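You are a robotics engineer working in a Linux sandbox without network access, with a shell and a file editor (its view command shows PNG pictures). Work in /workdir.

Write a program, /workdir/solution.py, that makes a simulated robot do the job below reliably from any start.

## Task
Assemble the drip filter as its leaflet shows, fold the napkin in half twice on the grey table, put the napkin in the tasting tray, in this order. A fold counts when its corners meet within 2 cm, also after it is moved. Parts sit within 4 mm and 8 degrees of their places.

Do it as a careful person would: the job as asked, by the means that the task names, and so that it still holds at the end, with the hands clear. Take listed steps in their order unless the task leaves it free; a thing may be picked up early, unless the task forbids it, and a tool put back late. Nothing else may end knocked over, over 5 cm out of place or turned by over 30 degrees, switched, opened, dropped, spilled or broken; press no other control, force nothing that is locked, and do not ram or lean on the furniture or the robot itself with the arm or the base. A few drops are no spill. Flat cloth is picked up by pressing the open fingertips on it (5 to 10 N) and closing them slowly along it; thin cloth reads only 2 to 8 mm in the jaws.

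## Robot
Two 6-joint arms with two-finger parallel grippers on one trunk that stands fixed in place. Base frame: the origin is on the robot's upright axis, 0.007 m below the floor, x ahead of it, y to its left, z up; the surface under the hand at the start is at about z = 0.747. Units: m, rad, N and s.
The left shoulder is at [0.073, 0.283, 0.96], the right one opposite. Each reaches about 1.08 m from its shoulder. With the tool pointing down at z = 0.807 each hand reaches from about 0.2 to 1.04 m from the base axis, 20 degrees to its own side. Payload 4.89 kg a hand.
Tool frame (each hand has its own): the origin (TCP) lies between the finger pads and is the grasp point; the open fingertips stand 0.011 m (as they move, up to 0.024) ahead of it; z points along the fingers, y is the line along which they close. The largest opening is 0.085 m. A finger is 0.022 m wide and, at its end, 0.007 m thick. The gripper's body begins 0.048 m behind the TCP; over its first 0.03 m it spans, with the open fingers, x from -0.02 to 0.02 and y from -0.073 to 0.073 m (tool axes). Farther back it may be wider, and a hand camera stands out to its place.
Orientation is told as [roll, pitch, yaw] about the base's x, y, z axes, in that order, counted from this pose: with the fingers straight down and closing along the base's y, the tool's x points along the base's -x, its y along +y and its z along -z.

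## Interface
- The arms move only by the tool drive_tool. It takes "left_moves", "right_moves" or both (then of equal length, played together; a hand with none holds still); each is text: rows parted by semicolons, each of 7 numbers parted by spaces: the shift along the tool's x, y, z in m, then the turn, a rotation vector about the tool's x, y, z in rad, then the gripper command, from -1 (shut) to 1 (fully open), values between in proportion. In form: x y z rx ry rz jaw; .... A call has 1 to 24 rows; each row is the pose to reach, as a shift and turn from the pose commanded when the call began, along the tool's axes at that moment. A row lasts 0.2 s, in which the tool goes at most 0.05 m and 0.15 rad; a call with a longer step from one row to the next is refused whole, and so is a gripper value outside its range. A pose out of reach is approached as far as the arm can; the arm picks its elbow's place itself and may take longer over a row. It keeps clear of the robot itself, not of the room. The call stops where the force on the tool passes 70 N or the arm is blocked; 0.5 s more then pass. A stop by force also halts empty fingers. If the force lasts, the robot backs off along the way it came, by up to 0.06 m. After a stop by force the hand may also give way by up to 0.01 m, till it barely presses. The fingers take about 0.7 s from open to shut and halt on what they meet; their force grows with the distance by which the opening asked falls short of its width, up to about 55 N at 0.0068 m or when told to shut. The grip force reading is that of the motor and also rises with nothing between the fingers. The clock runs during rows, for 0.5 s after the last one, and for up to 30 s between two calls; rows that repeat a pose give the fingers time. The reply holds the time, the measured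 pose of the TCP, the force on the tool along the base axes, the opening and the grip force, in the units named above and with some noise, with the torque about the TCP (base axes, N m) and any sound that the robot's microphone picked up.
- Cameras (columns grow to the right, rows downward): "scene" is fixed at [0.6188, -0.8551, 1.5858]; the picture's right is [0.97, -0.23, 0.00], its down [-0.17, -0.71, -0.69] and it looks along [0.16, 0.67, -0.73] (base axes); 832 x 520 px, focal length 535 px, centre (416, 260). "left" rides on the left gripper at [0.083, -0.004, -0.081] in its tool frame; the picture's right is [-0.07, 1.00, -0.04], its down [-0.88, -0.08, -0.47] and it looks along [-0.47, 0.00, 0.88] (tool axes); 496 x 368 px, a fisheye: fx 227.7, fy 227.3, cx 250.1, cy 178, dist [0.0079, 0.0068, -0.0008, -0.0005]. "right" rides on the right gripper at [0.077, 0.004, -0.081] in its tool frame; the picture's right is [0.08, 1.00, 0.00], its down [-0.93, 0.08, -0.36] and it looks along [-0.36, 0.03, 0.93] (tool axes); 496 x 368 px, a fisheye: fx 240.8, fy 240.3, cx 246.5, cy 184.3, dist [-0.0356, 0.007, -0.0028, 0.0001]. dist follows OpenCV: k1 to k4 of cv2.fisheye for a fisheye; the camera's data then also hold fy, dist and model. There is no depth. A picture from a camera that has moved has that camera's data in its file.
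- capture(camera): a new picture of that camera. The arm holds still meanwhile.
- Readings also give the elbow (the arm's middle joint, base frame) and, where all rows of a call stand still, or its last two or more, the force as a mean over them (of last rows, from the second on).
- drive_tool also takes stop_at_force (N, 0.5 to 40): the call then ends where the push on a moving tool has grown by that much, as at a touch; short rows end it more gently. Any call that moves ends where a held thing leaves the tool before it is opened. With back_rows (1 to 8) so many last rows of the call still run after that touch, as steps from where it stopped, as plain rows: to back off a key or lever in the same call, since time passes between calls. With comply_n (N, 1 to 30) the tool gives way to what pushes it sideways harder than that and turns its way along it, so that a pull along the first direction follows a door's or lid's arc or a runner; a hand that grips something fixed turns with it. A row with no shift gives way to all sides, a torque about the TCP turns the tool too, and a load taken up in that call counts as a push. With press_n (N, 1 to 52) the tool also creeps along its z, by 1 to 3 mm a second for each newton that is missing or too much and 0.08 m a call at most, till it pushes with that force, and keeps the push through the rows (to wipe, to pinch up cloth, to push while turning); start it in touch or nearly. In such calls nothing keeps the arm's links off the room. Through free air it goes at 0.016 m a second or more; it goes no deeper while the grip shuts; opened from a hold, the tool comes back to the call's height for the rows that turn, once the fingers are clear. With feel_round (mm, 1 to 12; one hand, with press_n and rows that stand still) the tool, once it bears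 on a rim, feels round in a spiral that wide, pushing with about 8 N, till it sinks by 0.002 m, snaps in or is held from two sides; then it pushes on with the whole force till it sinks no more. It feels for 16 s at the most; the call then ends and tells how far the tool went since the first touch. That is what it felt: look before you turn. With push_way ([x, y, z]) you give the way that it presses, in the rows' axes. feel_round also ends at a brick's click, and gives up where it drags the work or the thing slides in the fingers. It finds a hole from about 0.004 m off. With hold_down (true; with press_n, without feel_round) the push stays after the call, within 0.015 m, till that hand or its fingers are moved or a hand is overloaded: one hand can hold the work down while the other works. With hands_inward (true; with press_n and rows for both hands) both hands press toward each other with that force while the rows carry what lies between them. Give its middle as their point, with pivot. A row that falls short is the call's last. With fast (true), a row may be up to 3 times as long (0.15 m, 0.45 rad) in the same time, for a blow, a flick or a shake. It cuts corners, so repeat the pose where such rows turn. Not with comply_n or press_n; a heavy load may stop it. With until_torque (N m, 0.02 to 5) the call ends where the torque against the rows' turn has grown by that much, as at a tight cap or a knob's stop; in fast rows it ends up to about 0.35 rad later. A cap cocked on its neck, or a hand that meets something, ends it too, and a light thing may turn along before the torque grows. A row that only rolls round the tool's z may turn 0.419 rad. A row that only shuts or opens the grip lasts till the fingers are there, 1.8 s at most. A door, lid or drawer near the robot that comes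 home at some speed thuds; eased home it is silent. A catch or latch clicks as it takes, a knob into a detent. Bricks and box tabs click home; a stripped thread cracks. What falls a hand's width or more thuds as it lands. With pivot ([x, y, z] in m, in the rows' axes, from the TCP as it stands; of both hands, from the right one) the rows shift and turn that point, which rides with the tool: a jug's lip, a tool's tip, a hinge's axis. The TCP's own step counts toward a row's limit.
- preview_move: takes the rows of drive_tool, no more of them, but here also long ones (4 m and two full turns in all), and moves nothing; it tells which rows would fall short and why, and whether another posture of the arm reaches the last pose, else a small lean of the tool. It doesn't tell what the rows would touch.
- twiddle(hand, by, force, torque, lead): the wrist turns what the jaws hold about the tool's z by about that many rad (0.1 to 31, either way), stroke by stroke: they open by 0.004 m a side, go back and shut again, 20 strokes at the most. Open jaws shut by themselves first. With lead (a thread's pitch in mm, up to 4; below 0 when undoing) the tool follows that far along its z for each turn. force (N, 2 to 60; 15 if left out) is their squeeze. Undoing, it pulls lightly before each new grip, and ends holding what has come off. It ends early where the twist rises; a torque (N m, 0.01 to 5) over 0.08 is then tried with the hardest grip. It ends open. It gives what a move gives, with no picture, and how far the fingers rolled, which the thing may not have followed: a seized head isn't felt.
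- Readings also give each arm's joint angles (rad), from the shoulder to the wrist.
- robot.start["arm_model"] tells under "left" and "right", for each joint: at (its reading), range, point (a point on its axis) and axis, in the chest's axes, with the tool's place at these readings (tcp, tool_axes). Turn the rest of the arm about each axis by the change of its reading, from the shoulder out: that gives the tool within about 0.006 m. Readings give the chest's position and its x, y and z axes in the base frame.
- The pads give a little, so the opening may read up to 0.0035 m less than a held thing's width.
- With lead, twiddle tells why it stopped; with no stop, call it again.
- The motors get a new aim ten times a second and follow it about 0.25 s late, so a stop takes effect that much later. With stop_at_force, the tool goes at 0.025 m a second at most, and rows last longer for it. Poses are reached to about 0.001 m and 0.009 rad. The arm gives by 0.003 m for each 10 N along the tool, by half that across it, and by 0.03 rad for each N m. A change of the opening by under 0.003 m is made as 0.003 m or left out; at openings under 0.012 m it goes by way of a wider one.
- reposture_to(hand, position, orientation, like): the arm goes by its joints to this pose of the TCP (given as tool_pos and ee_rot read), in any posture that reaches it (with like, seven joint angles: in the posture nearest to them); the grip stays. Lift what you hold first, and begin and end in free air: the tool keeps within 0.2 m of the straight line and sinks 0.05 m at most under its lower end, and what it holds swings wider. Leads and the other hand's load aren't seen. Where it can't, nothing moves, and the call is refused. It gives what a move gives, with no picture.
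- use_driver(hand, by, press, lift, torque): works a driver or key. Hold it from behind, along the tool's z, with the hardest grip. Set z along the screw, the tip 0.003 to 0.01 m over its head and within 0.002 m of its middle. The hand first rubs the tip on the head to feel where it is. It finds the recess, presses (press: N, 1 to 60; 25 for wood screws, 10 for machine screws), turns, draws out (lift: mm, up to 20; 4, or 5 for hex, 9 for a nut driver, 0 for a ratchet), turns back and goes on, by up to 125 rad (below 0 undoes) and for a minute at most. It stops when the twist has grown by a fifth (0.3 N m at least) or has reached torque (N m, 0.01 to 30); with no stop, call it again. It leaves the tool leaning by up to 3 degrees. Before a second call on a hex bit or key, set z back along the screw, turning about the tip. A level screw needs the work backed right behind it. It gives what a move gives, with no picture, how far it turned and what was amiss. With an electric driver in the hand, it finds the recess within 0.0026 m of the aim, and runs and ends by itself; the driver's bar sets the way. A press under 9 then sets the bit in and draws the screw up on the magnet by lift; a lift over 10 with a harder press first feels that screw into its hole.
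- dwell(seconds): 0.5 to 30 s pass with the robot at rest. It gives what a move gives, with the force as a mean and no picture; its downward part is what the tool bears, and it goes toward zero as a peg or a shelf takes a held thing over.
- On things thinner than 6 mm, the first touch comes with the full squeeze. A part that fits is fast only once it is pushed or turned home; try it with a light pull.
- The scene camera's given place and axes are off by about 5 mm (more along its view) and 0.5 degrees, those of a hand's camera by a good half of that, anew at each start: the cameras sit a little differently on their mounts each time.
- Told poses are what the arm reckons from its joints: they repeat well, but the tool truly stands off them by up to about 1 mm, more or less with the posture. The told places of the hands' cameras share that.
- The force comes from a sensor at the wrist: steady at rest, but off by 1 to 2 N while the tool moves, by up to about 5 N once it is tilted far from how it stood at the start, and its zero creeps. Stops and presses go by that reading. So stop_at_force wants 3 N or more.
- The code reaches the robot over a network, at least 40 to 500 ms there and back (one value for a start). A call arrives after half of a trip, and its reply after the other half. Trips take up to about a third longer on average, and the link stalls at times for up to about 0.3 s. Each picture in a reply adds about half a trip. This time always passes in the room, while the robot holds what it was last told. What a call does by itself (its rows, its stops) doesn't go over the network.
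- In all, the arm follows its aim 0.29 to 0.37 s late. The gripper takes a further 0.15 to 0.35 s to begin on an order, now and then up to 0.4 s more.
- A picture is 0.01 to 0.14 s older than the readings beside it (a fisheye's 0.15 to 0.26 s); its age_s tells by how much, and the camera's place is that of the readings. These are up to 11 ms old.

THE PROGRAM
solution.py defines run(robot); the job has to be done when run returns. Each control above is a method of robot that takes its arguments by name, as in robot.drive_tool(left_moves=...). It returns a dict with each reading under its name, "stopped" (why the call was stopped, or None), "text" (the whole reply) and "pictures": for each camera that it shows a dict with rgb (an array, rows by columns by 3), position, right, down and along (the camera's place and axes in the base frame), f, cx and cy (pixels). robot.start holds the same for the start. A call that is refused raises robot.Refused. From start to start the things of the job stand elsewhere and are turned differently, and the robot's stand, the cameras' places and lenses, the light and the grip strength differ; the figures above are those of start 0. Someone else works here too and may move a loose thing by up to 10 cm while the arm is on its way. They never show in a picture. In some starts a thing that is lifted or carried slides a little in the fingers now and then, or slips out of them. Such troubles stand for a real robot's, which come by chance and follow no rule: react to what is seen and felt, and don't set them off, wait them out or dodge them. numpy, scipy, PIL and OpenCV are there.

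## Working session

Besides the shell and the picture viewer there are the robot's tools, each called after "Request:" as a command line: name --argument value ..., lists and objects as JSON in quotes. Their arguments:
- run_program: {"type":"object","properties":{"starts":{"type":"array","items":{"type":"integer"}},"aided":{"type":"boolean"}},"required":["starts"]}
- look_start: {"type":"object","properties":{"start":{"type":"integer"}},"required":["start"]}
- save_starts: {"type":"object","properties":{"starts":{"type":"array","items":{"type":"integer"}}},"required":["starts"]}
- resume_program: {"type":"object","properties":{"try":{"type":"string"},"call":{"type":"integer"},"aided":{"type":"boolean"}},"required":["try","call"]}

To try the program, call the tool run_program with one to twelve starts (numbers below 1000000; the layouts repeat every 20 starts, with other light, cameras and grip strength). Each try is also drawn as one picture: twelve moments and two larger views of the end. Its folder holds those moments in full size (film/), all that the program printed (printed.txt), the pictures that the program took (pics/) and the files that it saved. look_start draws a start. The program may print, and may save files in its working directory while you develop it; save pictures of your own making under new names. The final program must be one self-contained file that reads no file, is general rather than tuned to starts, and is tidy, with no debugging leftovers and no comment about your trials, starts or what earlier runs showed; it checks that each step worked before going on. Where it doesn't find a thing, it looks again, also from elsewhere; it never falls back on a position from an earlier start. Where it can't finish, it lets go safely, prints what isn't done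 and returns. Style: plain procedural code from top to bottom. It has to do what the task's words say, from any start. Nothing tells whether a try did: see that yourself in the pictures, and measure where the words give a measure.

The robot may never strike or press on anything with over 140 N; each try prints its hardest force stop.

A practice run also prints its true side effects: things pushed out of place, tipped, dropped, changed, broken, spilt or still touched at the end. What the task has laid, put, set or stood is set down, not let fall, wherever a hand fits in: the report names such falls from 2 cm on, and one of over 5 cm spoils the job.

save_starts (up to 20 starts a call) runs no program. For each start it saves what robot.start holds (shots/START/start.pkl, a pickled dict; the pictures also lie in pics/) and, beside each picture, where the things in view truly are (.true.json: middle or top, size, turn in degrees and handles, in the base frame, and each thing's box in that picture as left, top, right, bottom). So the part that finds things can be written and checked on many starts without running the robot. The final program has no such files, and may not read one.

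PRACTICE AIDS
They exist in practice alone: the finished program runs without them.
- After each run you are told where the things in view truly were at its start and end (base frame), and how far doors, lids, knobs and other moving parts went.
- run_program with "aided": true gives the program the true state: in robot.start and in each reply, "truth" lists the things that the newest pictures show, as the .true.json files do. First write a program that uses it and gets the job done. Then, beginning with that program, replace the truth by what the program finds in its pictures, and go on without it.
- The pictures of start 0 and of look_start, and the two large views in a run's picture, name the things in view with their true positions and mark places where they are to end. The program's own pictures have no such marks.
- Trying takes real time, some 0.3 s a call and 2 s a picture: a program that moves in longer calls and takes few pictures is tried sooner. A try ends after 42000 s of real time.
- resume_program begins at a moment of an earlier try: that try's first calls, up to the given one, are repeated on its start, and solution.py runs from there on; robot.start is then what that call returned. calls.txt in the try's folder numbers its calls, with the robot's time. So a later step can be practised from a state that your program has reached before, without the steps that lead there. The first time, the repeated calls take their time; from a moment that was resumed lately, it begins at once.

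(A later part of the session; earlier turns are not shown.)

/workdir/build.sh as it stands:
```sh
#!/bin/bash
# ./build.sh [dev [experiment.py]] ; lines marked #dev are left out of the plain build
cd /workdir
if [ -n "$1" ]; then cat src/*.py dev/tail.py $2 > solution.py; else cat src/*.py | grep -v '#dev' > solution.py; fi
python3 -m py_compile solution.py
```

View /workdir/tmp/a.png

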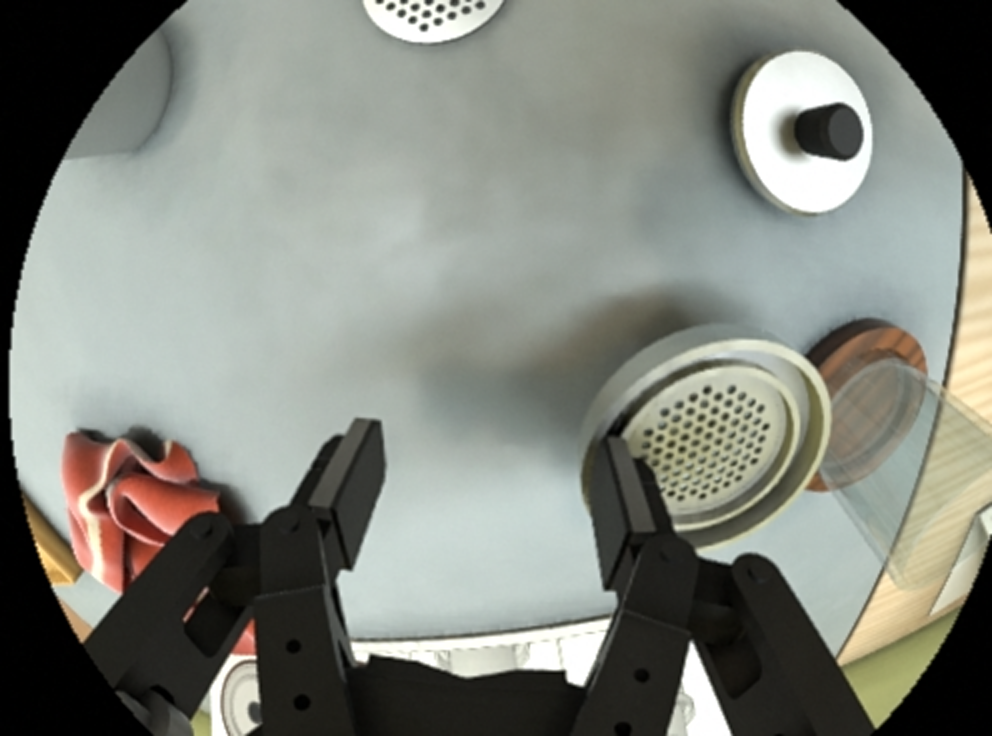

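```bash
cd /workdir && ./build.sh dev && cat src/20_vision.py
```

```text
# ---------------------------------------------------------------- pictures

def look(hand):
    """A picture from this hand's camera, with the hand's pose, all in the base frame."""
    picture = dict(world["robot"].capture(camera=hand)["pictures"][hand])
    place, axes = tool_pose(hand)
    picture.update(hand=hand, tcp=world["origin"] + world["axes"] @ place, tool=world["axes"] @ axes,
                   gap=finger_gap(hand), log=np.log(picture["rgb"].astype(np.float32) + 8))
    return picture


def camera_pose(picture):
    """The camera's place and axes, with the error of its mount taken out."""
    mount = world["mounts"][picture["hand"]]
    axes = world["axes"].T @ np.stack([picture["right"], picture["down"], picture["along"]], 1)
    return to_table(picture["position"]) + axes @ mount[:3], axes @ Rotation.from_rotvec(mount[3:]).as_matrix()


def project(picture, points):
    place, axes = camera_pose(picture)
    local = (points - place) @ axes
    off_axis = np.maximum(length(local[..., :2]), 1e-9)
    angle = np.arctan2(off_axis, local[..., 2])
    bent = angle * np.polyval([*picture["dist"][::-1], 1.0], angle ** 2)
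    return local[..., :2] * (bent / off_axis)[..., None] * (picture["f"], picture["fy"]) + (picture["cx"], picture["cy"])


def in_view(picture, points):
    """Which points lie inside the picture and aren't hidden by the camera's own gripper."""
    rows, columns = picture["rgb"].shape[:2]
    off = project(picture, points) - (columns / 2, rows / 2)
    seen = (abs(off[..., 0]) < columns / 2 - 3) & (abs(off[..., 1]) < rows / 2 - 3) & (length(off) < 0.49 * columns)
    tcp, tool = to_table(picture["tcp"]), world["axes"].T @ picture["tool"]
    eye, local = (camera_pose(picture)[0] - tcp) @ tool, (points - tcp) @ tool
    for face in (0.014, 0.0, -0.014):
        share = (eye[0] - face) / np.maximum(eye[0] - local[..., 0], 1e-6)
        y, z = (eye[k] + share * (local[..., k] - eye[k]) for k in (1, 2))
        behind = tips_ahead(picture["gap"]) + 0.003 - z
        outward = abs(y) - picture["gap"] / 2
        seen &= ~((share < 1) & (behind > 0) & (outward < np.minimum(0.012 + 0.6 * behind, 0.05))
                  & ((outward > -0.004) | (behind > 0.05)))
    return seen


def sample(image, pixels):
    flat = pixels.reshape(-1, pixels.shape[-2], 2).astype(np.float32)
    values = cv2.remap(image, flat[..., 0], flat[..., 1], cv2.INTER_LINEAR, borderMode=cv2.BORDER_REPLICATE)
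    return values.reshape(pixels.shape[:-1] + image.shape[2:])


def level_grid(low, high, step, z=0.0):
    """Points of a level rectangle; rows run along x, columns along y."""
    x, y = np.meshgrid(np.arange(low[0], high[0], step), np.arange(low[1], high[1], step), indexing="ij")
    return np.stack([x, y, np.full_like(x, z)], -1)


def plan_view(picture, grid):
    """The logarithm of the colour at the points of a level grid, and which of them are seen."""
    rows, columns = grid.shape[:2]
    step = grid[1, 0, 0] - grid[0, 0, 0]
    sparse = level_grid(grid[0, 0] - 2.5 * step, grid[-1, -1] + 8 * step, 4 * step, grid[0, 0, 2])
    layers = np.dstack([project(picture, sparse), in_view(picture, sparse)]).astype(np.float32)
    layers = cv2.resize(layers, None, fx=4, fy=4)[4:4 + rows, 4:4 + columns]
    return sample(picture["log"], layers[..., :2]), layers[..., 2] > 0.8


def blur(image, sigma):
    return cv2.GaussianBlur(image.astype(np.float32), (0, 0), sigma)


def best_line(evidence, grid, angles, low, high):
    """Direction of the normal and distance from the origin of the line that gathers the most evidence."""
    xy, weights = grid[evidence != 0][:, :2], evidence[evidence != 0]
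    bins = int((high - low) / 0.001)
    votes = np.array([np.histogram(xy @ heading(a), bins, (low, high), weights=weights)[0] for a in angles])
    votes = cv2.GaussianBlur(votes, (0, 1), 2.5)
    i, j = np.unravel_index(votes.argmax(), votes.shape)
    return angles[i], low + (j + 0.5) * (high - low) / bins, votes[i, j] * (grid[1, 0, 0] - grid[0, 0, 0]) ** 2 / 0.001


# ---------------------------------------------------------------- the grey table and the leaflet

def fit_table(pictures):
    """Put the frame on the corner between the front edge and the dark seam to the next table."""
    world["origin"], world["axes"] = at((0, 0), world["origin"][2]), np.eye(3)
    grid = level_grid((0.35, -0.55), (1.1, 0.75), 0.002)
    views = [plan_view(picture, grid) for picture in pictures]
    rise = sum(seen * np.clip(np.gradient(blur(view[..., 2], 1.0), axis=0), -0.12, 0.12) / 0.12 for view, seen in views)
    yaw, front, edge = best_line(rise * (grid[..., 1] < 0.1), grid, np.arange(-0.5, 0.5, 0.003), 0.35, 0.85)
    depth = grid[..., :2] @ heading(yaw) - front
    dark = sum(seen * np.clip(cv2.morphologyEx(blur(view[..., 1], 0.7), cv2.MORPH_BLACKHAT, np.ones((1, 11))) - 0.08, 0, 0.25)
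               for view, seen in views) / 0.25
    _, side, seam = best_line(dark * (depth > 0.01) * (depth < 0.38), grid,
                              yaw + np.pi / 2 + np.arange(-0.002, 0.0021, 0.002), -0.1, 0.65)
    world["axes"] = Rotation.from_euler("z", yaw).as_matrix()
    world["origin"] = world["origin"] + world["axes"] @ (front, side - 0.003, 0)
    return min(edge, seam) > 0.0004


def find_leaflet(pictures):
    """The leaflet's foot: the first long step up in brightness behind the working area."""
    grid = level_grid((0.3, -0.6), (0.6, -0.02), 0.002)
    rise = np.zeros(grid.shape[:2])
    for picture in pictures:
        view, seen = plan_view(picture, grid)
        red = cv2.morphologyEx(blur(view[..., 0], 0.7), cv2.MORPH_CLOSE, np.ones((7, 1)))
        rise += seen * np.clip(np.gradient(red, axis=0), -0.05, 0.05)
    angle, distance, _ = best_line(rise, grid - (0, -0.3, 0), np.arange(-0.3, 0.3, 0.005), 0.33, 0.57)
    world["leaflet"] = (heading(angle) * distance + (0, -0.3), heading(angle))


# ---------------------------------------------------------------- the napkin and the tray by their colours

TRAY_RIM = 0.028  # its height


def tint_view(picture, grid):
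    """A plan view in which the grey table's colour is zero, and what of it is seen."""
    view, seen = plan_view(picture, level_grid((0.01, -0.94), (0.5, -0.01), 0.006))
    warmth = view[seen] @ (1, 0, -1)
    grey = np.median(view[seen][warmth < np.percentile(warmth, 25) + 0.06], 0)
    view, seen = plan_view(picture, grid)
    return view - grey, seen


def largest_patch(mask):
    """The largest connected patch of a mask, with its holes filled."""
    outlines = cv2.findContours(np.uint8(mask), cv2.RETR_EXTERNAL, cv2.CHAIN_APPROX_NONE)[0]
    patch = np.zeros(mask.shape, np.uint8)
    if outlines:
        cv2.drawContours(patch, [max(outlines, key=cv2.contourArea)], 0, 1, -1)
    return patch > 0


def morph(mask, operation, size):
    return cv2.morphologyEx(np.uint8(mask), operation, cv2.getStructuringElement(cv2.MORPH_ELLIPSE, (size, size))) > 0


def note_patch(name, points, top):
    """Enter a flat thing among the obstacles as a set of small cylinders."""
    cells = np.unique(np.round(points[:, :2] / 0.02), axis=0) * 0.02
    world["things"][name] = (cells[:, None], 0.008, top)


def find_heap(pictures):
    """Note where the crumpled napkin lies."""
    grid = level_grid((0.0, -0.75), (0.5, -0.2), 0.002, 0.01)
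    views = [tint_view(picture, grid) for picture in pictures]
    votes = sum(seen * np.sign(view @ (1, -1, 0) - 0.38) for view, seen in views)
    heap = largest_patch(morph(morph(votes > 0, cv2.MORPH_CLOSE, 9), cv2.MORPH_OPEN, 9))
    need(heap.sum() > 1500, "the napkin isn't to be seen")
    note_patch("napkin", grid[heap], 0.04)


def tray_margin(points):
    """How far inside the tray's outline these points lie."""
    middle, yaw, size = world["tray"]
    return size / 2 - abs((points - middle) @ heading(yaw + np.array([0, np.pi / 2])).T).max(-1)


def find_tray(picture):
    """Note the middle, yaw and size of the tray's rim, in a picture from above it. Tells whether it was found."""
    grid = level_grid((-0.02, -0.95), (0.5, -0.55), 0.001, TRAY_RIM)
    view, seen = tint_view(picture, grid)
    view = blur(view, 1.0)
    eye = camera_pose(picture)[0]
    beyond = eye + (grid - eye) * eye[2] / (eye[2] - TRAY_RIM)
    cloth = morph(morph(view @ (1, -1, 0) > world["wood"] + 0.2, cv2.MORPH_OPEN, 15), cv2.MORPH_DILATE, 15)
    cloth &= tray_margin(grid[..., :2]) < 0
    wood = seen & (view @ (1, 0, -1) > 0.16) & ~cloth & (beyond[..., 0] > 0.004) & (beyond[..., 1] > -0.943)
    points = grid[largest_patch(morph(wood, cv2.MORPH_OPEN, 21))]
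    if len(points) < 20000:
        return False
    middle, size, angle = cv2.minAreaRect(np.float32(points[:, :2]))
    if max(size) > 1.15 * min(size):
        return False
    world["tray"] = (np.array(middle), wrap(4 * np.radians(angle)) / 4, min(size))
    note_patch("tray", points[tray_margin(points[:, :2]) < 0.01], TRAY_RIM)
    return True


def wood_redness(picture):
    """How red the empty tray is, to tell the napkin from it later."""
    middle = world["tray"][0]
    return np.median(tint_view(picture, level_grid(middle - 0.08, middle + 0.08, 0.002))[0] @ (1, -1, 0))


# ---------------------------------------------------------------- finding the filter's parts

# In the leaflet's order, at the kit's nominal size: outer radius, height, height of the foot in the
# finished stack, and the circular edges (radius, height) by which each part is known.
PARTS = {
    "coaster": dict(radius=0.043, height=0.013, foot=0.0, edges=[(0.043, 0.0122), (0.0337, 0.0112)]),
    "glass": dict(radius=0.032, height=0.078, foot=0.006,
                  edges=[(0.032, 0.078), (0.0285, 0.078), (0.032, 0.001), (0.032, 0.0135)]),
    "plate": dict(radius=0.040, height=0.017, foot=0.0775, edges=[(0.040, 0.0163), (0.037, 0.0163), (0.0295, 0.0105)]),
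    "cup": dict(radius=0.0275, height=0.050, foot=0.0852, edges=[(0.0277, 0.050), (0.0243, 0.050)]),
    "press": dict(radius=0.023, height=0.040, foot=0.087, edges=[(0.0232, 0.003), (0.0062, 0.039)]),
    "lid": dict(radius=0.029, height=0.028, foot=0.129, edges=[(0.0275, 0.0103), (0.029, 0.008), (0.0086, 0.026)]),
}
ROUND = np.c_[heading(np.linspace(0, 2 * np.pi, 72, endpoint=False)), np.zeros(72)]


def edge_field(picture, grid):
    """Edge directions as doubled angles, with a strength that levels off just above the picture's grain."""
    view, seen = plan_view(picture, grid)
    dx, dy = np.gradient(blur(view, 0.8), axis=(0, 1))
    power = (dx ** 2 + dy ** 2).sum(-1)
    weight = seen / (power + (3 * np.median(power[seen]) if seen.any() else 0) + 1e-6)
    return np.float32((dx ** 2 - dy ** 2).sum(-1) * weight), np.float32((2 * dx * dy).sum(-1) * weight), np.float32(seen)


def part_score(picture, name, grid, scale):
    """Maps of how well the part's edges show (0 to 1) if it stood at each grid point, and how much of it is in view."""
    step = grid[1, 0, 0] - grid[0, 0, 0]
    matches, shares = [], []
    for radius, height in np.array(PARTS[name]["edges"]) * scale:
        cosine, sine, seen = edge_field(picture, grid + UP * height)
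        span = int(radius / step) + 3
        x, y = np.mgrid[-span:span + 1, -span:span + 1]
        ring = np.exp(-(np.hypot(x, y) - radius / step) ** 2 / 0.5)
        ring, twice = ring / ring.sum(), 2 * np.arctan2(y, x)
        shares.append(cv2.filter2D(seen, -1, ring))
        match = cv2.filter2D(cosine, -1, ring * np.cos(twice)) + cv2.filter2D(sine, -1, ring * np.sin(twice))
        matches.append(np.maximum(match, 0) / np.maximum(shares[-1], 0.45))
    return np.exp(np.mean(np.log(np.array(matches) + 0.1), 0)) - 0.1, np.mean(shares, 0)


def tint_share(pictures, grid, mix, least, most):
    """In what share of the views a mix of the colour channels lies this far above the table's."""
    total, weight = 0.0, 0.2
    for picture in pictures:
        view, seen = plan_view(picture, grid + 0.012 * UP)
        if seen.any():
            tint = blur(view @ mix, 2.5)
            tint -= np.median(tint[seen])
            total, weight = total + (seen & (tint > least) & (tint < most)), weight + seen
    return blur(total / weight, 0.015 / (grid[1, 0, 0] - grid[0, 0, 0]))


def joint_score(pictures, name, grid, scale):
    """The part's score over several views, which may disagree by a few millimetres."""
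    total, weight = 0.0, 0.3
    for picture in pictures:
        score, share = part_score(picture, name, grid, scale)
        total, weight = total + cv2.dilate(score, np.ones((3, 3))) * share ** 2, weight + share ** 2
    score = blur(total / weight, 0.8)
    if name == "glass":
        return score * tint_share(pictures, grid, (-1.3, 2, -0.7), 0.035, 0.3)
    red = tint_share(pictures, grid, (1, -1, 0), 0.12, np.inf)
    return score * ((red > 0.4) == (name == "coaster"))


def edge_strength(pictures, name, feet, scale=None):
    """For each of these places of the part's foot, the contrast across its edges."""
    edges = np.array(PARTS[name]["edges"]) * (scale or world["scale"])
    rings = edges[:, 0, None, None] * ROUND + edges[:, 1, None, None] * UP
    total = np.zeros(len(feet))
    for picture in pictures:
        pixels = project(picture, feet[:, None, None] + rings)
        normal = unit(np.roll(pixels, 1, 2) - np.roll(pixels, -1, 2))[..., ::-1] * (0.6, -0.6)
        contrast = length(sample(picture["log"], pixels + normal) - sample(picture["log"], pixels - normal))
        total += (np.sqrt(contrast) * in_view(picture, feet.mean(0) + rings) * edges[:, :1]).sum((1, 2))
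    return total


def refine(pictures, name, foot, span=0.003):
    """The best place of the part's foot near this one, at the same height."""
    for step in (span / 5, span / 20):
        feet = foot + level_grid((-5, -5), (5.5, 5.5), 1).reshape(-1, 3) * step
        foot = feet[edge_strength(pictures, name, feet).argmax()]
    return foot


def spot(picture, name, near, within):
    """Where the part stands, if within this distance of a place, and how well it shows there."""
    reach = within + 1.3 * PARTS[name]["radius"]
    grid = level_grid(near[:2] - reach, near[:2] + reach, 0.0008, near[2])
    score = part_score(picture, name, grid, world["scale"])[0] * (length(grid - near) <= within)
    return refine([picture], name, grid.reshape(-1, 3)[score.argmax()], 0.002), score.max()


def search_area():
    """A grid over the table's left part, and where on it a part can stand."""
    grid = level_grid((-0.03, -0.62), (0.54, 0.05), 0.0012)
    foot, inward = world["leaflet"]
    return grid, (grid[..., 0] > 0.005) & (grid[..., 1] < 0) & ((grid[..., :2] - foot) @ inward < -0.015)


def kit_scale(pictures):
    """The size of this kit, from the coaster: the round, red-brown thing."""
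    grid, free = search_area()
    score = sum(joint_score(pictures, "coaster", grid[::2, ::2], scale) for scale in (0.95, 1.05))
    near = grid[::2, ::2].reshape(-1, 3)[(score * free[::2, ::2]).argmax()]
    grid = level_grid(near[:2] - 0.06, near[:2] + 0.06, 0.001)
    return max(np.arange(0.86, 1.16, 0.01),
               key=lambda scale: sum(part_score(picture, "coaster", grid, scale)[0].max() for picture in pictures))


def find_parts(pictures, names):
    """Give each of these parts its own place on the table, the clearest first; also tell how well each shows."""
    grid, free = search_area()
    if "coaster" not in names:
        free &= length(grid - world["feet"]["coaster"]) > 0.055
    maps = {name: joint_score(pictures, name, grid, world["scale"]) * free for name in names}
    feet, scores = {}, {}
    while maps:
        name = max(maps, key=lambda n: maps[n].max())
        score = maps.pop(name)
        feet[name], scores[name] = grid.reshape(-1, 3)[score.argmax()], score.max()
        for rival in maps:
            maps[rival] *= length(grid - feet[name]) > 0.9 * (PARTS[name]["radius"] + PARTS[rival]["radius"])
    return feet, scores


def stack_shift(pictures):
    """How far the stack has been moved as a whole."""
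    near = world["feet"]["coaster"]
    grid = level_grid(near - 0.16, near + 0.16, 0.0012)
    score = sum(part_score(picture, name, grid + UP * world["feet"][name][2], world["scale"])[0]
                for picture in pictures for name in world["stacked"])
    return grid.reshape(-1, 3)[blur(score, 1.0).argmax()] - near


def calibrate(pictures, feet):
    """Fit the cameras' mounts and the kit's scale so that all views agree on where the parts stand."""
    names = list(feet)
    for span in (0.007, 0.002):
        sights = []
        for picture in pictures:
            for i, name in enumerate(names):
                rim = UP * PARTS[name]["edges"][0][1] * world["scale"]
                ray = feet[name] + rim - camera_pose(picture)[0]
                if unit(ray)[2] < -0.55 and in_view(picture, feet[name] + rim + PARTS[name]["radius"] * ROUND).mean() > 0.8:
                    sights.append((picture, i, rim, project(picture, refine([picture], name, feet[name], span) + rim)))

        def misfit(values):
            world["mounts"] = dict(zip(HANDS, values[:12].reshape(2, 6)))
            errors = [project(picture, at(values[12 + 2 * i:], 0) + rim) - pixel for picture, i, rim, pixel in sights]
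            return np.concatenate(errors + [values[:12] / np.tile([0.008] * 3 + [0.016] * 3, 2)])

        guess = np.concatenate([world["mounts"][hand] for hand in HANDS] + [feet[name][:2] for name in names])
        values = least_squares(misfit, guess, loss="soft_l1", f_scale=0.4, x_scale=0.001).x
        misfit(values)
        feet = {name: at(values[12 + 2 * i:], 0) for i, name in enumerate(names)}
        world["scale"] = max(world["scale"] + np.arange(-0.03, 0.03, 0.003),
                             key=lambda s: sum(edge_strength(pictures, n, feet[n][None], s)[0] for n in names))
    return feet
```

Request:
run_program --starts '[208,210]' --aided true

```text
start 208: the program ran to its end; ended at 1245 s after 486 calls; force stops 0; side effects: none; picture: runs/048_start208/film.png
truly, at the start (base frame, m): coaster middle [0.87, -0.084, 0.737], turned -170.0 degrees; tasting glass middle [0.897, 0.194, 0.771], turned 92.0 degrees; filter plate middle [0.758, 0.037, 0.739], turned 176.0 degrees; filter cup middle [0.624, -0.071, 0.757], turned -123.0 degrees; filter press middle [0.622, 0.123, 0.751], turned 31.0 degrees; filter lid middle [0.748, 0.16, 0.745], turned 164.0 degrees; napkin middle [0.846, -0.248, 0.745], its own corners [[0.805, -0.215, 0.731], [0.923, -0.154, 0.732], [0.969, -0.21, 0.744], [0.789, -0.362, 0.731]], 36% lying open; grey table top [0.915, -0.223, 0.731], turned -93.0 degrees; tasting tray top [0.747, -0.554, 0.736], turned -90.0 degrees; tower lid middle [0.641, 0.379, 0.745], turned -107.0 degrees; drip spreader middle [0.804, 0.374, 0.739], turned -100.0 degrees; water vessel middle [0.701, 0.45, 0.767], turned -76.0 degrees; coffee cylinder middle [0.909, 0.356, 0.758], turned -134.0 degrees; ceramic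 filter middle [0.84, 0.45, 0.767], turned -150.0 degrees; tasting tray middle [0.747, -0.554, 0.744], turned -90.0 degrees; tower pillar middle [0.704, 0.515, 0.762], turned -136.0 degrees
truly, at the end (base frame, m): coaster middle [0.875, 0.181, 0.737], turned -39.0 degrees; tasting glass middle [0.875, 0.181, 0.778], turned 91.0 degrees; filter plate middle [0.875, 0.182, 0.821], turned -173.0 degrees; filter cup middle [0.874, 0.183, 0.846], turned -98.0 degrees; filter lid middle [0.874, 0.182, 0.881], turned 173.0 degrees; napkin middle [0.753, -0.564, 0.741], its own corners [[0.661, -0.625, 0.74], [0.668, -0.626, 0.746], [0.665, -0.619, 0.736], [0.664, -0.623, 0.737]], 24% lying open; grey table top [0.915, -0.223, 0.731], turned -93.0 degrees; tasting tray top [0.747, -0.554, 0.736], turned -90.0 degrees; knurled dome nut middle [0.647, 0.496, 0.742], turned -119.0 degrees; water vessel middle [0.701, 0.45, 0.767], turned -76.0 degrees; tower lid middle [0.641, 0.379, 0.745], turned -107.0 degrees; tower pillar middle [0.704, 0.515, 0.762], turned -136.0 degrees; knurled dome nut middle [0.682, 0.63, 0.742], turned -83.0 degrees; tower pillar middle [0.75, 0.552, 0.762], turned -55.0 degrees; tasting tray middle [0.747, -0.554, 0.744], turned -90.0 degrees

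start 210: the program ran to its end; ended at 1773 s after 665 calls; force stops 0; side effects: none; picture: runs/048_start210/film.png
truly, at the start (base frame, m): coaster middle [0.771, 0.063, 0.755], turned -40.0 degrees; tasting glass middle [0.64, 0.079, 0.789], turned -64.0 degrees; filter plate middle [0.96, -0.074, 0.757], turned -54.0 degrees; filter cup middle [0.844, 0.242, 0.774], turned 42.0 degrees; filter press middle [0.634, 0.21, 0.769], turned -128.0 degrees; filter lid middle [0.863, 0.057, 0.762], turned 76.0 degrees; napkin middle [0.824, -0.182, 0.765], its own corners [[0.791, -0.15, 0.748], [0.853, -0.09, 0.748], [0.942, -0.176, 0.748], [0.756, -0.311, 0.748]], 32% lying open; grey table top [0.914, -0.171, 0.748], turned -92.0 degrees; tasting tray top [0.752, -0.5, 0.753], turned -92.0 degrees; tower lid middle [0.71, 0.371, 0.762], turned -121.0 degrees; drip spreader middle [0.795, 0.416, 0.757], turned -55.0 degrees; tasting tray middle [0.752, -0.5, 0.761], turned -92.0 degrees; coffee cylinder middle [0.865, 0.368, 0.775], turned -53.0 degrees; water vessel middle [0.71, 0.529, 0.783], turned -112.0 degrees
truly, at the end (base frame, m): coaster middle [0.869, 0.226, 0.755], turned -51.0 degrees; tasting glass middle [0.869, 0.226, 0.795], turned -43.0 degrees; filter plate middle [0.868, 0.225, 0.838], turned -67.0 degrees; filter cup middle [0.869, 0.226, 0.864], turned 41.0 degrees; filter lid middle [0.869, 0.226, 0.899], turned 88.0 degrees; napkin middle [0.748, -0.506, 0.756], its own corners [[0.662, -0.579, 0.753], [0.664, -0.573, 0.756], [0.666, -0.578, 0.758], [0.671, -0.565, 0.759]], 26% lying open; grey table top [0.914, -0.171, 0.748], turned -92.0 degrees; tasting tray top [0.752, -0.5, 0.753], turned -92.0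 degrees; tower lid middle [0.71, 0.371, 0.762], turned -121.0 degrees; tasting tray middle [0.752, -0.5, 0.761], turned -92.0 degrees
```

```bash
cd /workdir && cp dev/final_046.py solution.py && awk '/MARK assemble0/,/MARK serve_napkin0/' runs/048_start208/trace.txt | grep -E '#|plate' | cut -c1-150 | head -70; cat runs/046_start210/printed.txt; grep -v -E 's (drive_tool|capture)$' runs/046_start210/calls.txt | head
```

```text
  # glass seen 0.6 0.49
  # put 0.3
  # glass seen 1.4 0.50
  # coaster seen 0.4 0.91
  # put 0.4
  # coaster seen 0.9 0.88
  # glass seen 0.1 0.52
  # HIGH 0.2
  # glass seen 0.4 0.50
  # plate seen 0.3 0.80
90 180s take:plate<bring:plate<stack L [ 0.1807 -0.2265  0.0671] g0.0147 F[0.0, 0.1, 0.4]  
91 181s take:plate<bring:plate<stack L [ 0.1992 -0.1898  0.063 ] g0.0147 F[0.3, -0.2, 0.2]  
92 184s feel_down<take:plate<bring L [ 0.1984 -0.1901  0.0369] g0.0147 F[0.1, -0.1, 1.1]  stopped in row 11 (left hand): the force on the tool changed
93 185s take:plate<bring:plate<stack L [ 0.1985 -0.1899  0.0378] g0.0147 F[-0.1, 0.1, 0.3]  
94 187s work_fingers<take:plate<bring L [ 0.1986 -0.1899  0.0379] g0.0038 F[-0.2, 0.1, 0.1]  
95 192s take:plate<bring:plate<stack L [ 0.1986 -0.1899  0.0379] g0.0038 F[-0.3, 0.0, 0.4]  
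97 194s bring:plate<stack:plate<assemble L [ 0.1984 -0.1898  0.0494] g0.0038 F[0.0, 0.1, -0.5]  
98 197s glide<bring:plate<stack L [ 0.3005 -0.0396  0.1403] g0.0038 F[-0.3, 0.3, -0.3]  
100 198s seat<bring:plate<stack L [ 0.3004 -0.0402  0.1397] g0.0038 F[-0.2, 0.2, -0.3]  
  # HIGH -0.0
102 202s let_go:plate<bring:plate<stack L [ 0.3008 -0.0394  0.1199] g0.0038 F[-0.2, 0.1, 0.0]  
103 203s work_fingers<let_go:plate<bring L [ 0.3008 -0.0394  0.12  ] g0.0147 F[-0.2, 0.2, 0.7]  
104 204s let_go:plate<bring:plate<stack L [ 0.3008 -0.0394  0.1491] g0.0147 F[-0.3, 0.1, -0.1]  
105 206s let_go:plate<bring:plate<stack L [ 0.3008 -0.0394  0.1491] g0.0609 F[-0.3, 0.2, -0.2]  
  # plate seen 1.3 0.69
  # cup seen 1.3 0.78
  # HIGH 0.8
  # cup seen 0.9 0.86
  # press seen 0.8 0.82
  # HIGH 0.4
  # press seen 0.5 0.83
  # lid seen 0.6 0.80
  # HIGH 0.1
  # lid seen 0.7 0.67
```

```bash
cd /workdir && cat src/40_napkin.py src/45_open.py
```

```text
# ---------------------------------------------------------------- seeing the napkin

def napkin_view(picture, low=(-0.02, -0.94), high=(0.5, -0.05), step=0.0015):
    """The napkin on a level grid: where it lies, how bright its stripes are there, and what is in view."""
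    grid = level_grid(low, high, step, 0.007)
    view, seen = tint_view(picture, grid)
    seen &= grid[..., 0] > 0
    red = blur(view @ (1, -1, 0), 0.8)
    on_wood = tray_margin(grid[..., :2]) > -0.02
    core = seen & (red > np.where(on_wood, world["wood"] + 0.2, 0.36))
    core = largest_patch(morph(morph(core, cv2.MORPH_CLOSE, int(0.018 / step) | 1), cv2.MORPH_OPEN, 5))
    level = np.median(red[core]) if core.any() else 1.0
    body = seen & (red > np.where(on_wood, 0.73, 0.5) * level) & morph(core, cv2.MORPH_DILATE, int(0.012 / step) | 1)
    cloth = largest_patch(morph(body, cv2.MORPH_CLOSE, int(0.024 / step) | 1))
    green = np.where(cloth, view[..., 1], np.median(view[..., 1][core]) if core.any() else 0)
    stripes = cv2.morphologyEx(blur(green, 0.8), cv2.MORPH_TOPHAT, np.ones((int(0.02 / step),) * 2))
    seen[[0, -1]] = seen[:, [0, -1]] = False
    return dict(grid=grid, step=step, cloth=cloth, area=cloth.sum() * step ** 2, seen=seen,
                stripes=stripes * np.clip(1 - red / level, 0, 1))


def read_off(sheet, layer, points):
    """A layer of a napkin view at these points of the table."""
    return sample(np.float32(sheet[layer]), ((points - sheet["grid"][0, 0, :2]) / sheet["step"])[..., ::-1])


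def outline(sheet):
    """The napkin's outline as points 1 mm apart."""
    rim = max(cv2.findContours(np.uint8(sheet["cloth"]), cv2.RETR_EXTERNAL, cv2.CHAIN_APPROX_NONE)[0], key=len)[:, 0]
    points = gaussian_filter1d(sheet["grid"][rim[:, 1], rim[:, 0], :2], 1.0, 0, mode="wrap")
    run = np.r_[0, np.cumsum(length(np.diff(points, axis=0)))]
    return np.stack([np.interp(np.arange(0, run[-1], 0.001), run, points[:, k]) for k in (0, 1)], 1)


def find_corners(sheet):
    """The outline's corners in turn: tip, the two sides' directions, and how much each looks like one of the napkin's own.

    Those are square, and a stripe runs beside one of their sides, a sixth of the napkin's length away.
    """
    points, corners = outline(sheet), []
    sharpness = (unit(np.roll(points, 25, 0) - points) * unit(np.roll(points, -25, 0) - points)).sum(1)
    for i in np.flatnonzero((sharpness > -0.75) & (sharpness == maximum_filter1d(sharpness, 41, mode="wrap"))):
        sides = [points[(i + way * np.arange(6, 42)) % len(points)] for way in (-1, 1)]
        ways = np.array([unit(side[18:].mean(0) - side[:18].mean(0)) for side in sides])
        if np.linalg.det(ways) > -0.2 or read_off(sheet, "seen", points[i] + 0.008 * ROUND[::6, :2]).min() < 1:
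            continue
        tip = sides[0].mean(0) + ways[0] * np.linalg.solve(ways.T, sides[1].mean(0) - sides[0].mean(0))[0]
        tip = tip if length(tip - points[i]) < 0.008 else points[i]
        marks = []
        for across, along in (ways, ways[::-1]):
            patch = tip + np.arange(0.01, 0.09, 0.001)[:, None, None] * across + np.arange(0.006, 0.045, 0.003)[:, None] * along
            stripes = np.minimum(read_off(sheet, "stripes", patch) / 0.25, 1)
            marks.append(stripes[34:52].max(0).mean() - stripes[:27].max(0).mean() - 0.5 * stripes[60:].max(0).mean())
        square = np.exp(-(ways[0] @ ways[1] / 0.4) ** 2)
        corners.append(dict(tip=tip, ways=ways, run=0.001 * i, own=square * (0.3 + 0.7 * max(*marks, 0)), stripe=np.argmax(marks)))
    return corners


def square_corner(sheet, outward):
    """Where the outline sticks out farthest this way, the right angle that best fits it there, and how well that does."""
    points = outline(sheet)
    clear = read_off(sheet, "seen", points[:, None] + 0.004 * ROUND[::9, :2]).min(1)
    points = points[clear == clear.max()]
    tip = points[np.argmax(points @ heading(outward))]
    points = points[length(points - tip) < 0.09]

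    def misfit(values):
        return ((points - values[:2]) @ heading(values[2] + np.pi * np.array([0.75, -0.75])).T).min(1)

    fit = least_squares(misfit, (*tip, outward), loss="soft_l1", f_scale=0.001, x_scale=(1, 1, 20))
    return dict(tip=tip + 0.0015 * heading(outward), vertex=fit.x[:2],
                ways=heading(fit.x[2] + np.pi * np.array([0.75, -0.75])), own=np.mean(abs(fit.fun) < 0.005))


def side_length(sheet, edge):
    """The square napkin's side: three times the spacing of its stripes, which run along or across this edge."""
    matches, near = 0, abs((sheet["grid"][..., :2] - edge[0]) @ heading(bearing(edge[1] - edge[0]) + np.pi / 2)) < 0.19
    for way in heading(bearing(edge[1] - edge[0]) + np.array([0, np.pi / 2])):
        profile = np.histogram(sheet["grid"][..., :2] @ way, 2000, (-1, 1), weights=sheet["stripes"] * near)[0]
        profile = gaussian_filter1d(profile, 3) - gaussian_filter1d(profile, 20)
        matches += np.array([profile[lag:] @ profile[:-lag] for lag in range(85, 130)])
    print("side %.3f" % (0.003 * (85 + matches.argmax())))  #dev
    return 0.003 * (85 + matches.argmax())


def near_edge(left_sheet, right_sheet, end="tip"):
    """The ends of the napkin's near edge, each from its own view, its length, and whether it is straight and square.

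    An open napkin's edge ends at its corners' tips; where layers lie on each other, the fitted vertex is steadier.
    """
    if min(left_sheet["area"], right_sheet["area"]) < 0.004:
        return None, 0.0, False
    left, right = square_corner(left_sheet, 0.75 * np.pi), square_corner(right_sheet, -0.75 * np.pi)
    line = right[end] - left[end]
    straight = min(left["ways"][0] @ unit(line), -right["ways"][1] @ unit(line))
    bulge = max(np.max((outline(sheet) - left[end]) @ heading(bearing(line) - np.pi / 2)) for sheet in (left_sheet, right_sheet))
    print("edge %.3f straight %.3f own %.2f %.2f" % (length(line), straight, left["own"], right["own"]), left[end], right[end], "bulge %.3f" % bulge, "blunt %.3f" % max(length(c["tip"] - c["vertex"]) for c in (left, right)))  #dev
    neat = straight > 0.975 and bulge < 0.025 and min(left["own"], right["own"]) > 0.7
    return np.array([left[end], right[end]]), length(line), neat


def rectangle(sheet, width, depth):
    """The napkin's corners if it is a rectangle of about this size; the first two end its near or left short side."""
    angle = np.radians(cv2.minAreaRect(np.float32(outline(sheet)))[2])
    for turn in sorted(wrap(angle + np.pi / 2 * np.arange(4)), key=lambda turn: abs(turn + 0.5))[:2]:
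        corners = np.array([square_corner(sheet, turn + way * np.pi)["vertex"] for way in (0.75, -0.75, -0.25, 0.25)])
        sides = length(corners - np.roll(corners, -1, 0))
        print("sides", sides, "of %.3f %.3f area %.2f" % (width, depth, sheet["area"] / (width * depth)))  #dev
        tucked = depth > width and sides[1::2].mean() / 2 - sides[::2].mean() > 0.014
        if abs(sides - (width, depth, width, depth)).max() < 0.025 and 0.92 < sheet["area"] / (width * depth) < 1.2 and not tucked:
            return corners
    return None


# ---------------------------------------------------------------- opening the napkin out

PINCH = 0.034  # how wide the fingers start when they pinch up cloth
LANE = -0.41  # the y along which the napkin is laid out


def has_cloth(hand):
    return world["jaws"][hand] == 0 and finger_gap(hand) > 0.0006


def pressing(x, y, yaw, gap):
    """The pose in which the upright fingers bear on the napkin there."""
    return tips_at(np.array([x, y, 0.002]), attitude(yaw), gap), attitude(yaw), gap


def can_press(hand, touch):
    place, axes, gap = pressing(*touch)
    return reaches(hand, place + 0.03 * UP, axes) and room_left(arm_balls(hand, place, axes, gap)) > 0.004


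def slide(starts, ends):
    """Press the fingers lightly on the napkin and slide it along from one touch of each hand (x, y, yaw, gap) to another."""
    for hand, touch in starts.items():
        place, axes, gap = pressing(*touch)
        fly(hand, place + 0.025 * UP, axes, gap)
        feel_down(hand, place)
    count = max(length(np.subtract(ends[hand], starts[hand]) / (0.007, 0.007, 0.05, 0.005)) for hand in starts)
    rows = {}
    for hand in starts:
        poses = [pressing(*touch) for touch in np.linspace(starts[hand], ends[hand], min(24, 3 + int(count)))]
        rows[hand] = [(place + UP * (tool_pose(hand)[0] - poses[0][0]), axes, gap) for place, axes, gap in poses]
    send_rows(rows, press_n=3.5)
    travel({hand: [(tool_pose(hand)[0] + 0.05 * UP, None, None)] for hand in starts})


def see_napkin():
    """A view of the whole napkin from above; if an edge of it hangs over the table's front, it is slid in first."""
    for view in [((0.16, -0.45), 0.36, 0.0)] * 2 + [((0.2, -0.4), 0.36, 1.5), ((0.16, -0.45), 0.36, 0.0)]:
        sheet = napkin_view(view_from("right", *view))
        points = sheet["grid"][sheet["cloth"]]
        brink = points[points[:, 0] < 0.004]
        if len(brink) * sheet["step"] ** 2 > 0.0004 and points[:, 0].max() < 0.34:
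            print("slide in")  #dev
            depth = min(0.1, points[:, 0].max() / 2)
            slide(*(dict(right=(x, np.median(brink[:, 1]), 0, WIDE_OPEN)) for x in (depth, depth + 0.05)))
        elif sheet["area"] > 0.009:
            break
    need(sheet["area"] > 0.004, "the napkin isn't to be seen")
    return sheet


def pinch_place(sheet, tip, axes):
    """The place nearest to a corner's tip where both open fingertips bear on cloth."""
    places = level_grid(tip - 0.07, tip + 0.07, 0.0015)[..., :2].reshape(-1, 2)
    across = unit(axes[:2, 1])
    soles = np.array([side * (PINCH / 2 + 0.008) * across + end * 0.011 * across[::-1] * (1, -1)
                      for side in (1, -1) for end in (1, -1)])
    points = places[:, None] + soles
    off_cloth = (1 - read_off(sheet, "cloth", points)) * read_off(sheet, "seen", points) + (points[..., 0] < 0.003)
    return places[np.argmin(length(places - tip) + (off_cloth > 0.5).sum(1))]


def over_pinch(hand, xy, axes):
    """The pose from which the hand comes down for a pinch."""
    return pull_into_reach(hand, tips_at(at(xy, 0.09), axes), axes), axes, PINCH


def pinch_options(hand, sheet, corner, toward):
    """The best ways to pinch up a corner with the jaws about across this direction: cost, place and axes."""
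    yaw = bearing(max(corner["ways"], key=lambda way: way @ toward)) if corner["own"] > 0.5 else bearing(toward)
    options = []
    for turn in np.arange(-1.6, 1.7, 0.2):
        xy = pinch_place(sheet, corner["tip"], attitude(yaw + turn))
        for lean in np.arange(-0.8, 0.9, 0.1):
            axes = attitude(yaw + turn, lean)
            if all(reaches(hand, tips_at(at(xy, z), axes), axes) for z in (0, 0.07)):
                if room_left(arm_balls(hand, tips_at(at(xy, 0.003), axes), axes, PINCH)) > 0.004:
                    options.append((lean ** 2 + 0.3 * abs(lean) + 0.5 * abs(turn), xy, axes))
    return sorted(options, key=first)[:40]


def pinch_balls(hand, xy, axes):
    """The arm's balls while it pinches there, and all that it sweeps through on its way from where it parks."""
    start, end = parked(hand), over_pinch(hand, xy, axes)
    way = [between(hand, start, end, share) for share in np.linspace(0.4, 1, 7)]
    poses = [(tips_at(at(xy, z), axes), axes, PINCH) for z in (0.02, 0.0, 0.06)]
    poses += [(pull_into_reach(hand, at(place, 0.125), frame), frame, gap) for place, frame, gap in way]
    balls = [arm_balls(hand, *pose) for pose in poses]
    return balls[0], np.vstack(balls)


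def plan_pair(sheet, left, right):
    """The cost of pinching up these corners with the left and right hand, and each hand's corner and axes, in the order to go."""
    corners, options = dict(left=left, right=right), {}
    for hand, corner in corners.items():
        options[hand] = [(cost, hand, axes, *pinch_balls(hand, xy, axes))
                         for cost, xy, axes in pinch_options(hand, sheet, corner, corners[other(hand)]["tip"] - corner["tip"])]
    for pair in sorted(product(options["right"], options["left"]), key=lambda pair: sum(map(first, pair))):
        for (cost, hand, axes, still, _), (next_cost, next_hand, next_axes, _, swept) in permutations(pair):
            if room_between(still, swept) > 0.015:
                return cost + next_cost, {hand: (corners[hand], axes), next_hand: (corners[next_hand], next_axes)}
    return np.inf, None


def pinch(hand, xy, axes):
    """Pinch up the cloth there and lift it a little; if it stays down, try wider and harder. Tells whether it is held."""
    for gap, force in ((PINCH, 8.5), (PINCH + 0.006, 10)):
        move(hand, tips_at(at(xy, 0.03), axes, gap), axes, gap)
        move(hand, tips_at(at(xy, 0.012), axes, gap))
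        feel_down(hand, tips_at(at(xy, 0.001), axes, gap))
        place, now = tool_pose(hand)
        send_rows({hand: [(place, now, g) for g in np.linspace(gap, 0, 8)]}, press_n=force, push_way=list(-now[2]))
        move(hand, tips_at(at(xy, 0.02), axes), gap=0.0, step=0.005)
        print(hand, "pinch", xy, "%.1f" % (1000 * finger_gap(hand)))  #dev
        if has_cloth(hand):
            return True
    return False


def pinch_corner(hand, sheet, corner, axes):
    """Pinch up a corner after a closer look, since the cloth may have shifted. Tells whether it is held."""
    world["pinched"].append(corner["tip"])
    xy = pinch_place(sheet, corner["tip"], axes)
    if not glide(hand, *over_pinch(hand, xy, axes)):
        print("held up")  #dev
        return False
    close = napkin_view(look(hand), xy - 0.13, xy + 0.13, 0.001)
    close["cloth"] |= ~close["seen"] & (read_off(sheet, "cloth", close["grid"][..., :2]) > 0.5)
    points = close["grid"][close["cloth"] & (length(close["grid"][..., :2] - corner["tip"]) < 0.06)][:, :2]
    if len(points) < 300:
        return False
    tip = points[np.argmin(points @ corner["ways"].sum(0))]
    print("closer", 1000 * (tip - corner["tip"]))  #dev
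    return length(tip - corner["tip"]) < 0.055 and pinch(hand, pinch_place(close, tip, axes), axes)


def cloth_pose(hand, point, upright):
    """The pose with the shut fingertips at this point, tilted outward as far as the arm's reach asks."""
    hinge = at(heading(bearing(point - shoulder(hand)) - np.pi / 2), 0)
    for tilt in np.arange(0, 0.85, 0.04):
        axes = Rotation.from_rotvec(tilt * hinge).as_matrix() @ upright
        if arm_shape(hand, tips_at(point, axes), axes)[1] > 0.015:
            break
    return pull_into_reach(hand, tips_at(point, axes), axes), axes, None


def edge_poses(hold, middle, turn=0.0):
    """The hands' poses with the held edge's middle there and turned by so much from along the table's front.

    The hold tells, for each hand, how far to the left of that middle it grips and its axes.
    """
    return {hand: cloth_pose(hand, middle + turned((0, aside, 0), turn), turned(axes, turn))
            for hand, (aside, axes) in hold.items()}


def carry_edge(hold, stages, **options):
    """Take the edge through stages of (middle, turn) if any hand has it. Tells whether all hands still hold it."""
    poses = [edge_poses(hold, *stage) for stage in stages]
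    if any(map(has_cloth, hold)):
        travel({hand: [pose[hand] for pose in poses] for hand in hold}, **options)
    return all(map(has_cloth, hold))


def drop_cloth(hands):
    """Lower what these hands hold to the table, open them and rise."""
    drops = {hand: max(fingertips(hand)[2] - 0.015, 0) * has_cloth(hand) for hand in hands}
    travel({hand: [(tool_pose(hand)[0] - UP * drop, None, None)] for hand, drop in drops.items()})
    travel({hand: [(None, None, 0.015), (None, None, 0.03)] for hand in hands})
    risen = {hand: pull_into_reach(hand, tool_pose(hand)[0] + 0.09 * UP, tool_pose(hand)[1]) for hand in hands}
    travel({hand: [(place, None, None)] for hand, place in risen.items()}, step=0.02)


def lift_corners():
    """Lift the two pinched corners over the table's front and draw them taut. Tells the hold and its width."""
    left, right = map(fingertips, HANDS)
    middle, width, turn = (left + right) / 2, length(left - right), wrap(bearing(right - left) + np.pi / 2)
    twist = {hand: np.clip(wrap(bearing(SIDE[hand] * tool_pose(hand)[1][:, 1]) - turn), -1.2, 1.2) for hand in HANDS}

    def hold(apart):
        return {hand: (SIDE[hand] * apart / 2 - max(apart / 2 - 0.135, 0),
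                       attitude(-SIDE[hand] * np.pi / 2, 0.3 * (apart < 0.21)) @ turned(np.eye(3), -twist[hand])) for hand in HANDS}

    goal, ways = np.array([0.05, LANE, 0.33]), {hand: [] for hand in HANDS}
    slack = np.clip(width - 0.18, 0.012, 0.07)
    for (share, z), hand in product(((0, 0.12), (0.25, 0.2), (0.5, 0.26), (0.75, 0.3), (1, 0.33)), HANDS):
        axes = between(hand, (*tool_pose(hand), 0), (*edge_poses(hold(width - slack), goal)[hand][:2], 0), share)[1]
        aside = SIDE[hand] * (width - slack * min(0.5 + share, 1)) / 2
        point = at(middle + share * (goal - middle), z) + turned((0, aside, 0), turn * (1 - share))
        ways[hand].append(cloth_pose(hand, point, axes))
    travel(ways, step=0.035)
    if carry_edge(hold(width - slack), [(goal,)]):
        carry_edge(hold(0.4), [(goal,)], stop_at_force=3, step=0.012)
        print("stretch %.3f -> %.3f" % (width, length(fingertips("left") - fingertips("right"))))  #dev
        width = min(length(fingertips("left") - fingertips("right")) - 0.015, 0.355)
    return hold(width), width


def drape(hold, hanging):
    """Draw the hanging cloth over the table's front edge, which smooths it, till its lower end lies on the top."""
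    far = next((x for x in np.arange(min(hanging, 0.36), 0.15, -0.01) if all(
        pose[1][:, 2] @ hold[hand][1][:, 2] > 0.85 and room_left(arm_balls(hand, *pose[:2], 0.03)) > 0.01
        for z in (0.015, 0.15) for hand, pose in edge_poses(hold, (x, LANE, z)).items())), 0.15)
    end = (far, LANE, min(0.035 + (hanging - far) / 0.55, 0.25))
    carry_edge(hold, [((x, LANE, z),) for x, z in ((-0.05, 0.33), (-0.05, 0.12), (0.04, 0.05))])
    return carry_edge(hold, [((far - 0.04, LANE, 0.035),), (end,)], step=0.028)


def drag_across(hand):
    """Let the cloth hang from one corner and lay it across the top. It stays over the table, since one grip may slip."""
    park(other(hand))
    start, end = LANE - 0.16 * SIDE[hand], LANE + 0.2 * SIDE[hand]
    far = next((x for x in np.arange(0.28, 0.15, -0.01) if can_press(hand, (x + 0.02, end, 0, PINCH))), 0.15)
    move(hand, *cloth_pose(hand, at(fingertips(hand), max(fingertips(hand)[2], 0.2)), tool_pose(hand)[1]))
    carry_edge({hand: (0.0, attitude(0))}, [((0.1, start, 0.42),), ((0.05 + far / 2, LANE, 0.2),), ((far, end, 0.035),)], step=0.03)


def worth(corner):
    """How likely a corner of the outline is one of the napkin's own (sharp ones mostly are), less for each pinch there so far."""
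    tries = sum(length(tip - corner["tip"]) < 0.025 for tip in world["pinched"][-6:])
    return np.clip(max(corner["own"], 2 * corner["ways"][0] @ corner["ways"][1]), 0.22, 0.85) * 0.6 ** tries


def pair_worth(a, b, round_trip):
    """How likely two corners of the outline lie on one edge of the napkin, and best at its ends."""
    chord, arc = length(a["tip"] - b["tip"]), round_trip / 2 - abs(abs(b["run"] - a["run"]) - round_trip / 2)
    if not 0.14 < chord < 0.35:
        return 0.0
    if arc < chord + 0.05:
        return worth(a) * worth(b) * (0.7 + chord / 0.3 * (arc < chord + 0.02))
    if min(a["own"], b["own"]) > 0.6:
        return worth(a) * worth(b) * (0.8 if a["stripe"] != b["stripe"] else 0.1)
    return worth(a) * worth(b) * 0.4 * (arc < 0.4)


def choose_corners(sheet, sideways):
    """Each hand's corner and axes: for two corners that seem to end one edge (a side edge, if asked), else for the most likely one."""
    corners, round_trip = [c for c in find_corners(sheet) if c["tip"][0] > 0], 0.001 * len(outline(sheet))
    pairs = [(pair_worth(a, b, round_trip), (a, b)) for a, b in permutations(corners, 2)
             if (-0.4 if sideways else -1) <= unit(b["tip"] - a["tip"])[1] < 0.4]
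    options = [(0.0, None)]
    for merit, pair in sorted(pairs, key=first)[-5:]:
        cost, plan = plan_pair(sheet, *pair)
        options.append((merit / (1 + 0.2 * cost), plan))
    for corner, hand in product(sorted(corners, key=worth)[-4:], HANDS):
        for cost, _, axes in pinch_options(hand, sheet, corner, np.array([1, -0.5 * SIDE[hand]]))[:1]:
            options.append(((0.08 - 0.04 * SIDE[hand]) * worth(corner) / (1 + 0.2 * cost), {hand: (corner, axes)}))
    merit, plan = max(options, key=first)
    need(plan, "no corner of the napkin is in reach")
    print("area %.3f merit %.2f" % (sheet["area"], merit), *["%s %s %.2f" % (h[0], c["tip"], c["own"]) for h, (c, _) in plan.items()])  #dev
    return plan


def lay_out(sheet, plan):
    """Lift the napkin by one or two corners and lay it down again, more open than it was."""
    park(other(next(iter(plan))))
    if all(pinch_corner(hand, sheet, *plan[hand]) for hand in plan):
        hold, width = lift_corners() if len(plan) == 2 else (None, 0.0)
        holding = list(filter(has_cloth, plan))
        if len(holding) == 2:
            drape(hold, np.hypot(0.31, max(0.28 - width, 0)))
        elif holding:
            work_fingers(other(*holding), WIDE_OPEN if len(plan) == 1 else PINCH)
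            drag_across(*holding)
    drop_cloth([hand for hand in plan if world["jaws"][hand] < 0.08] or plan)
```

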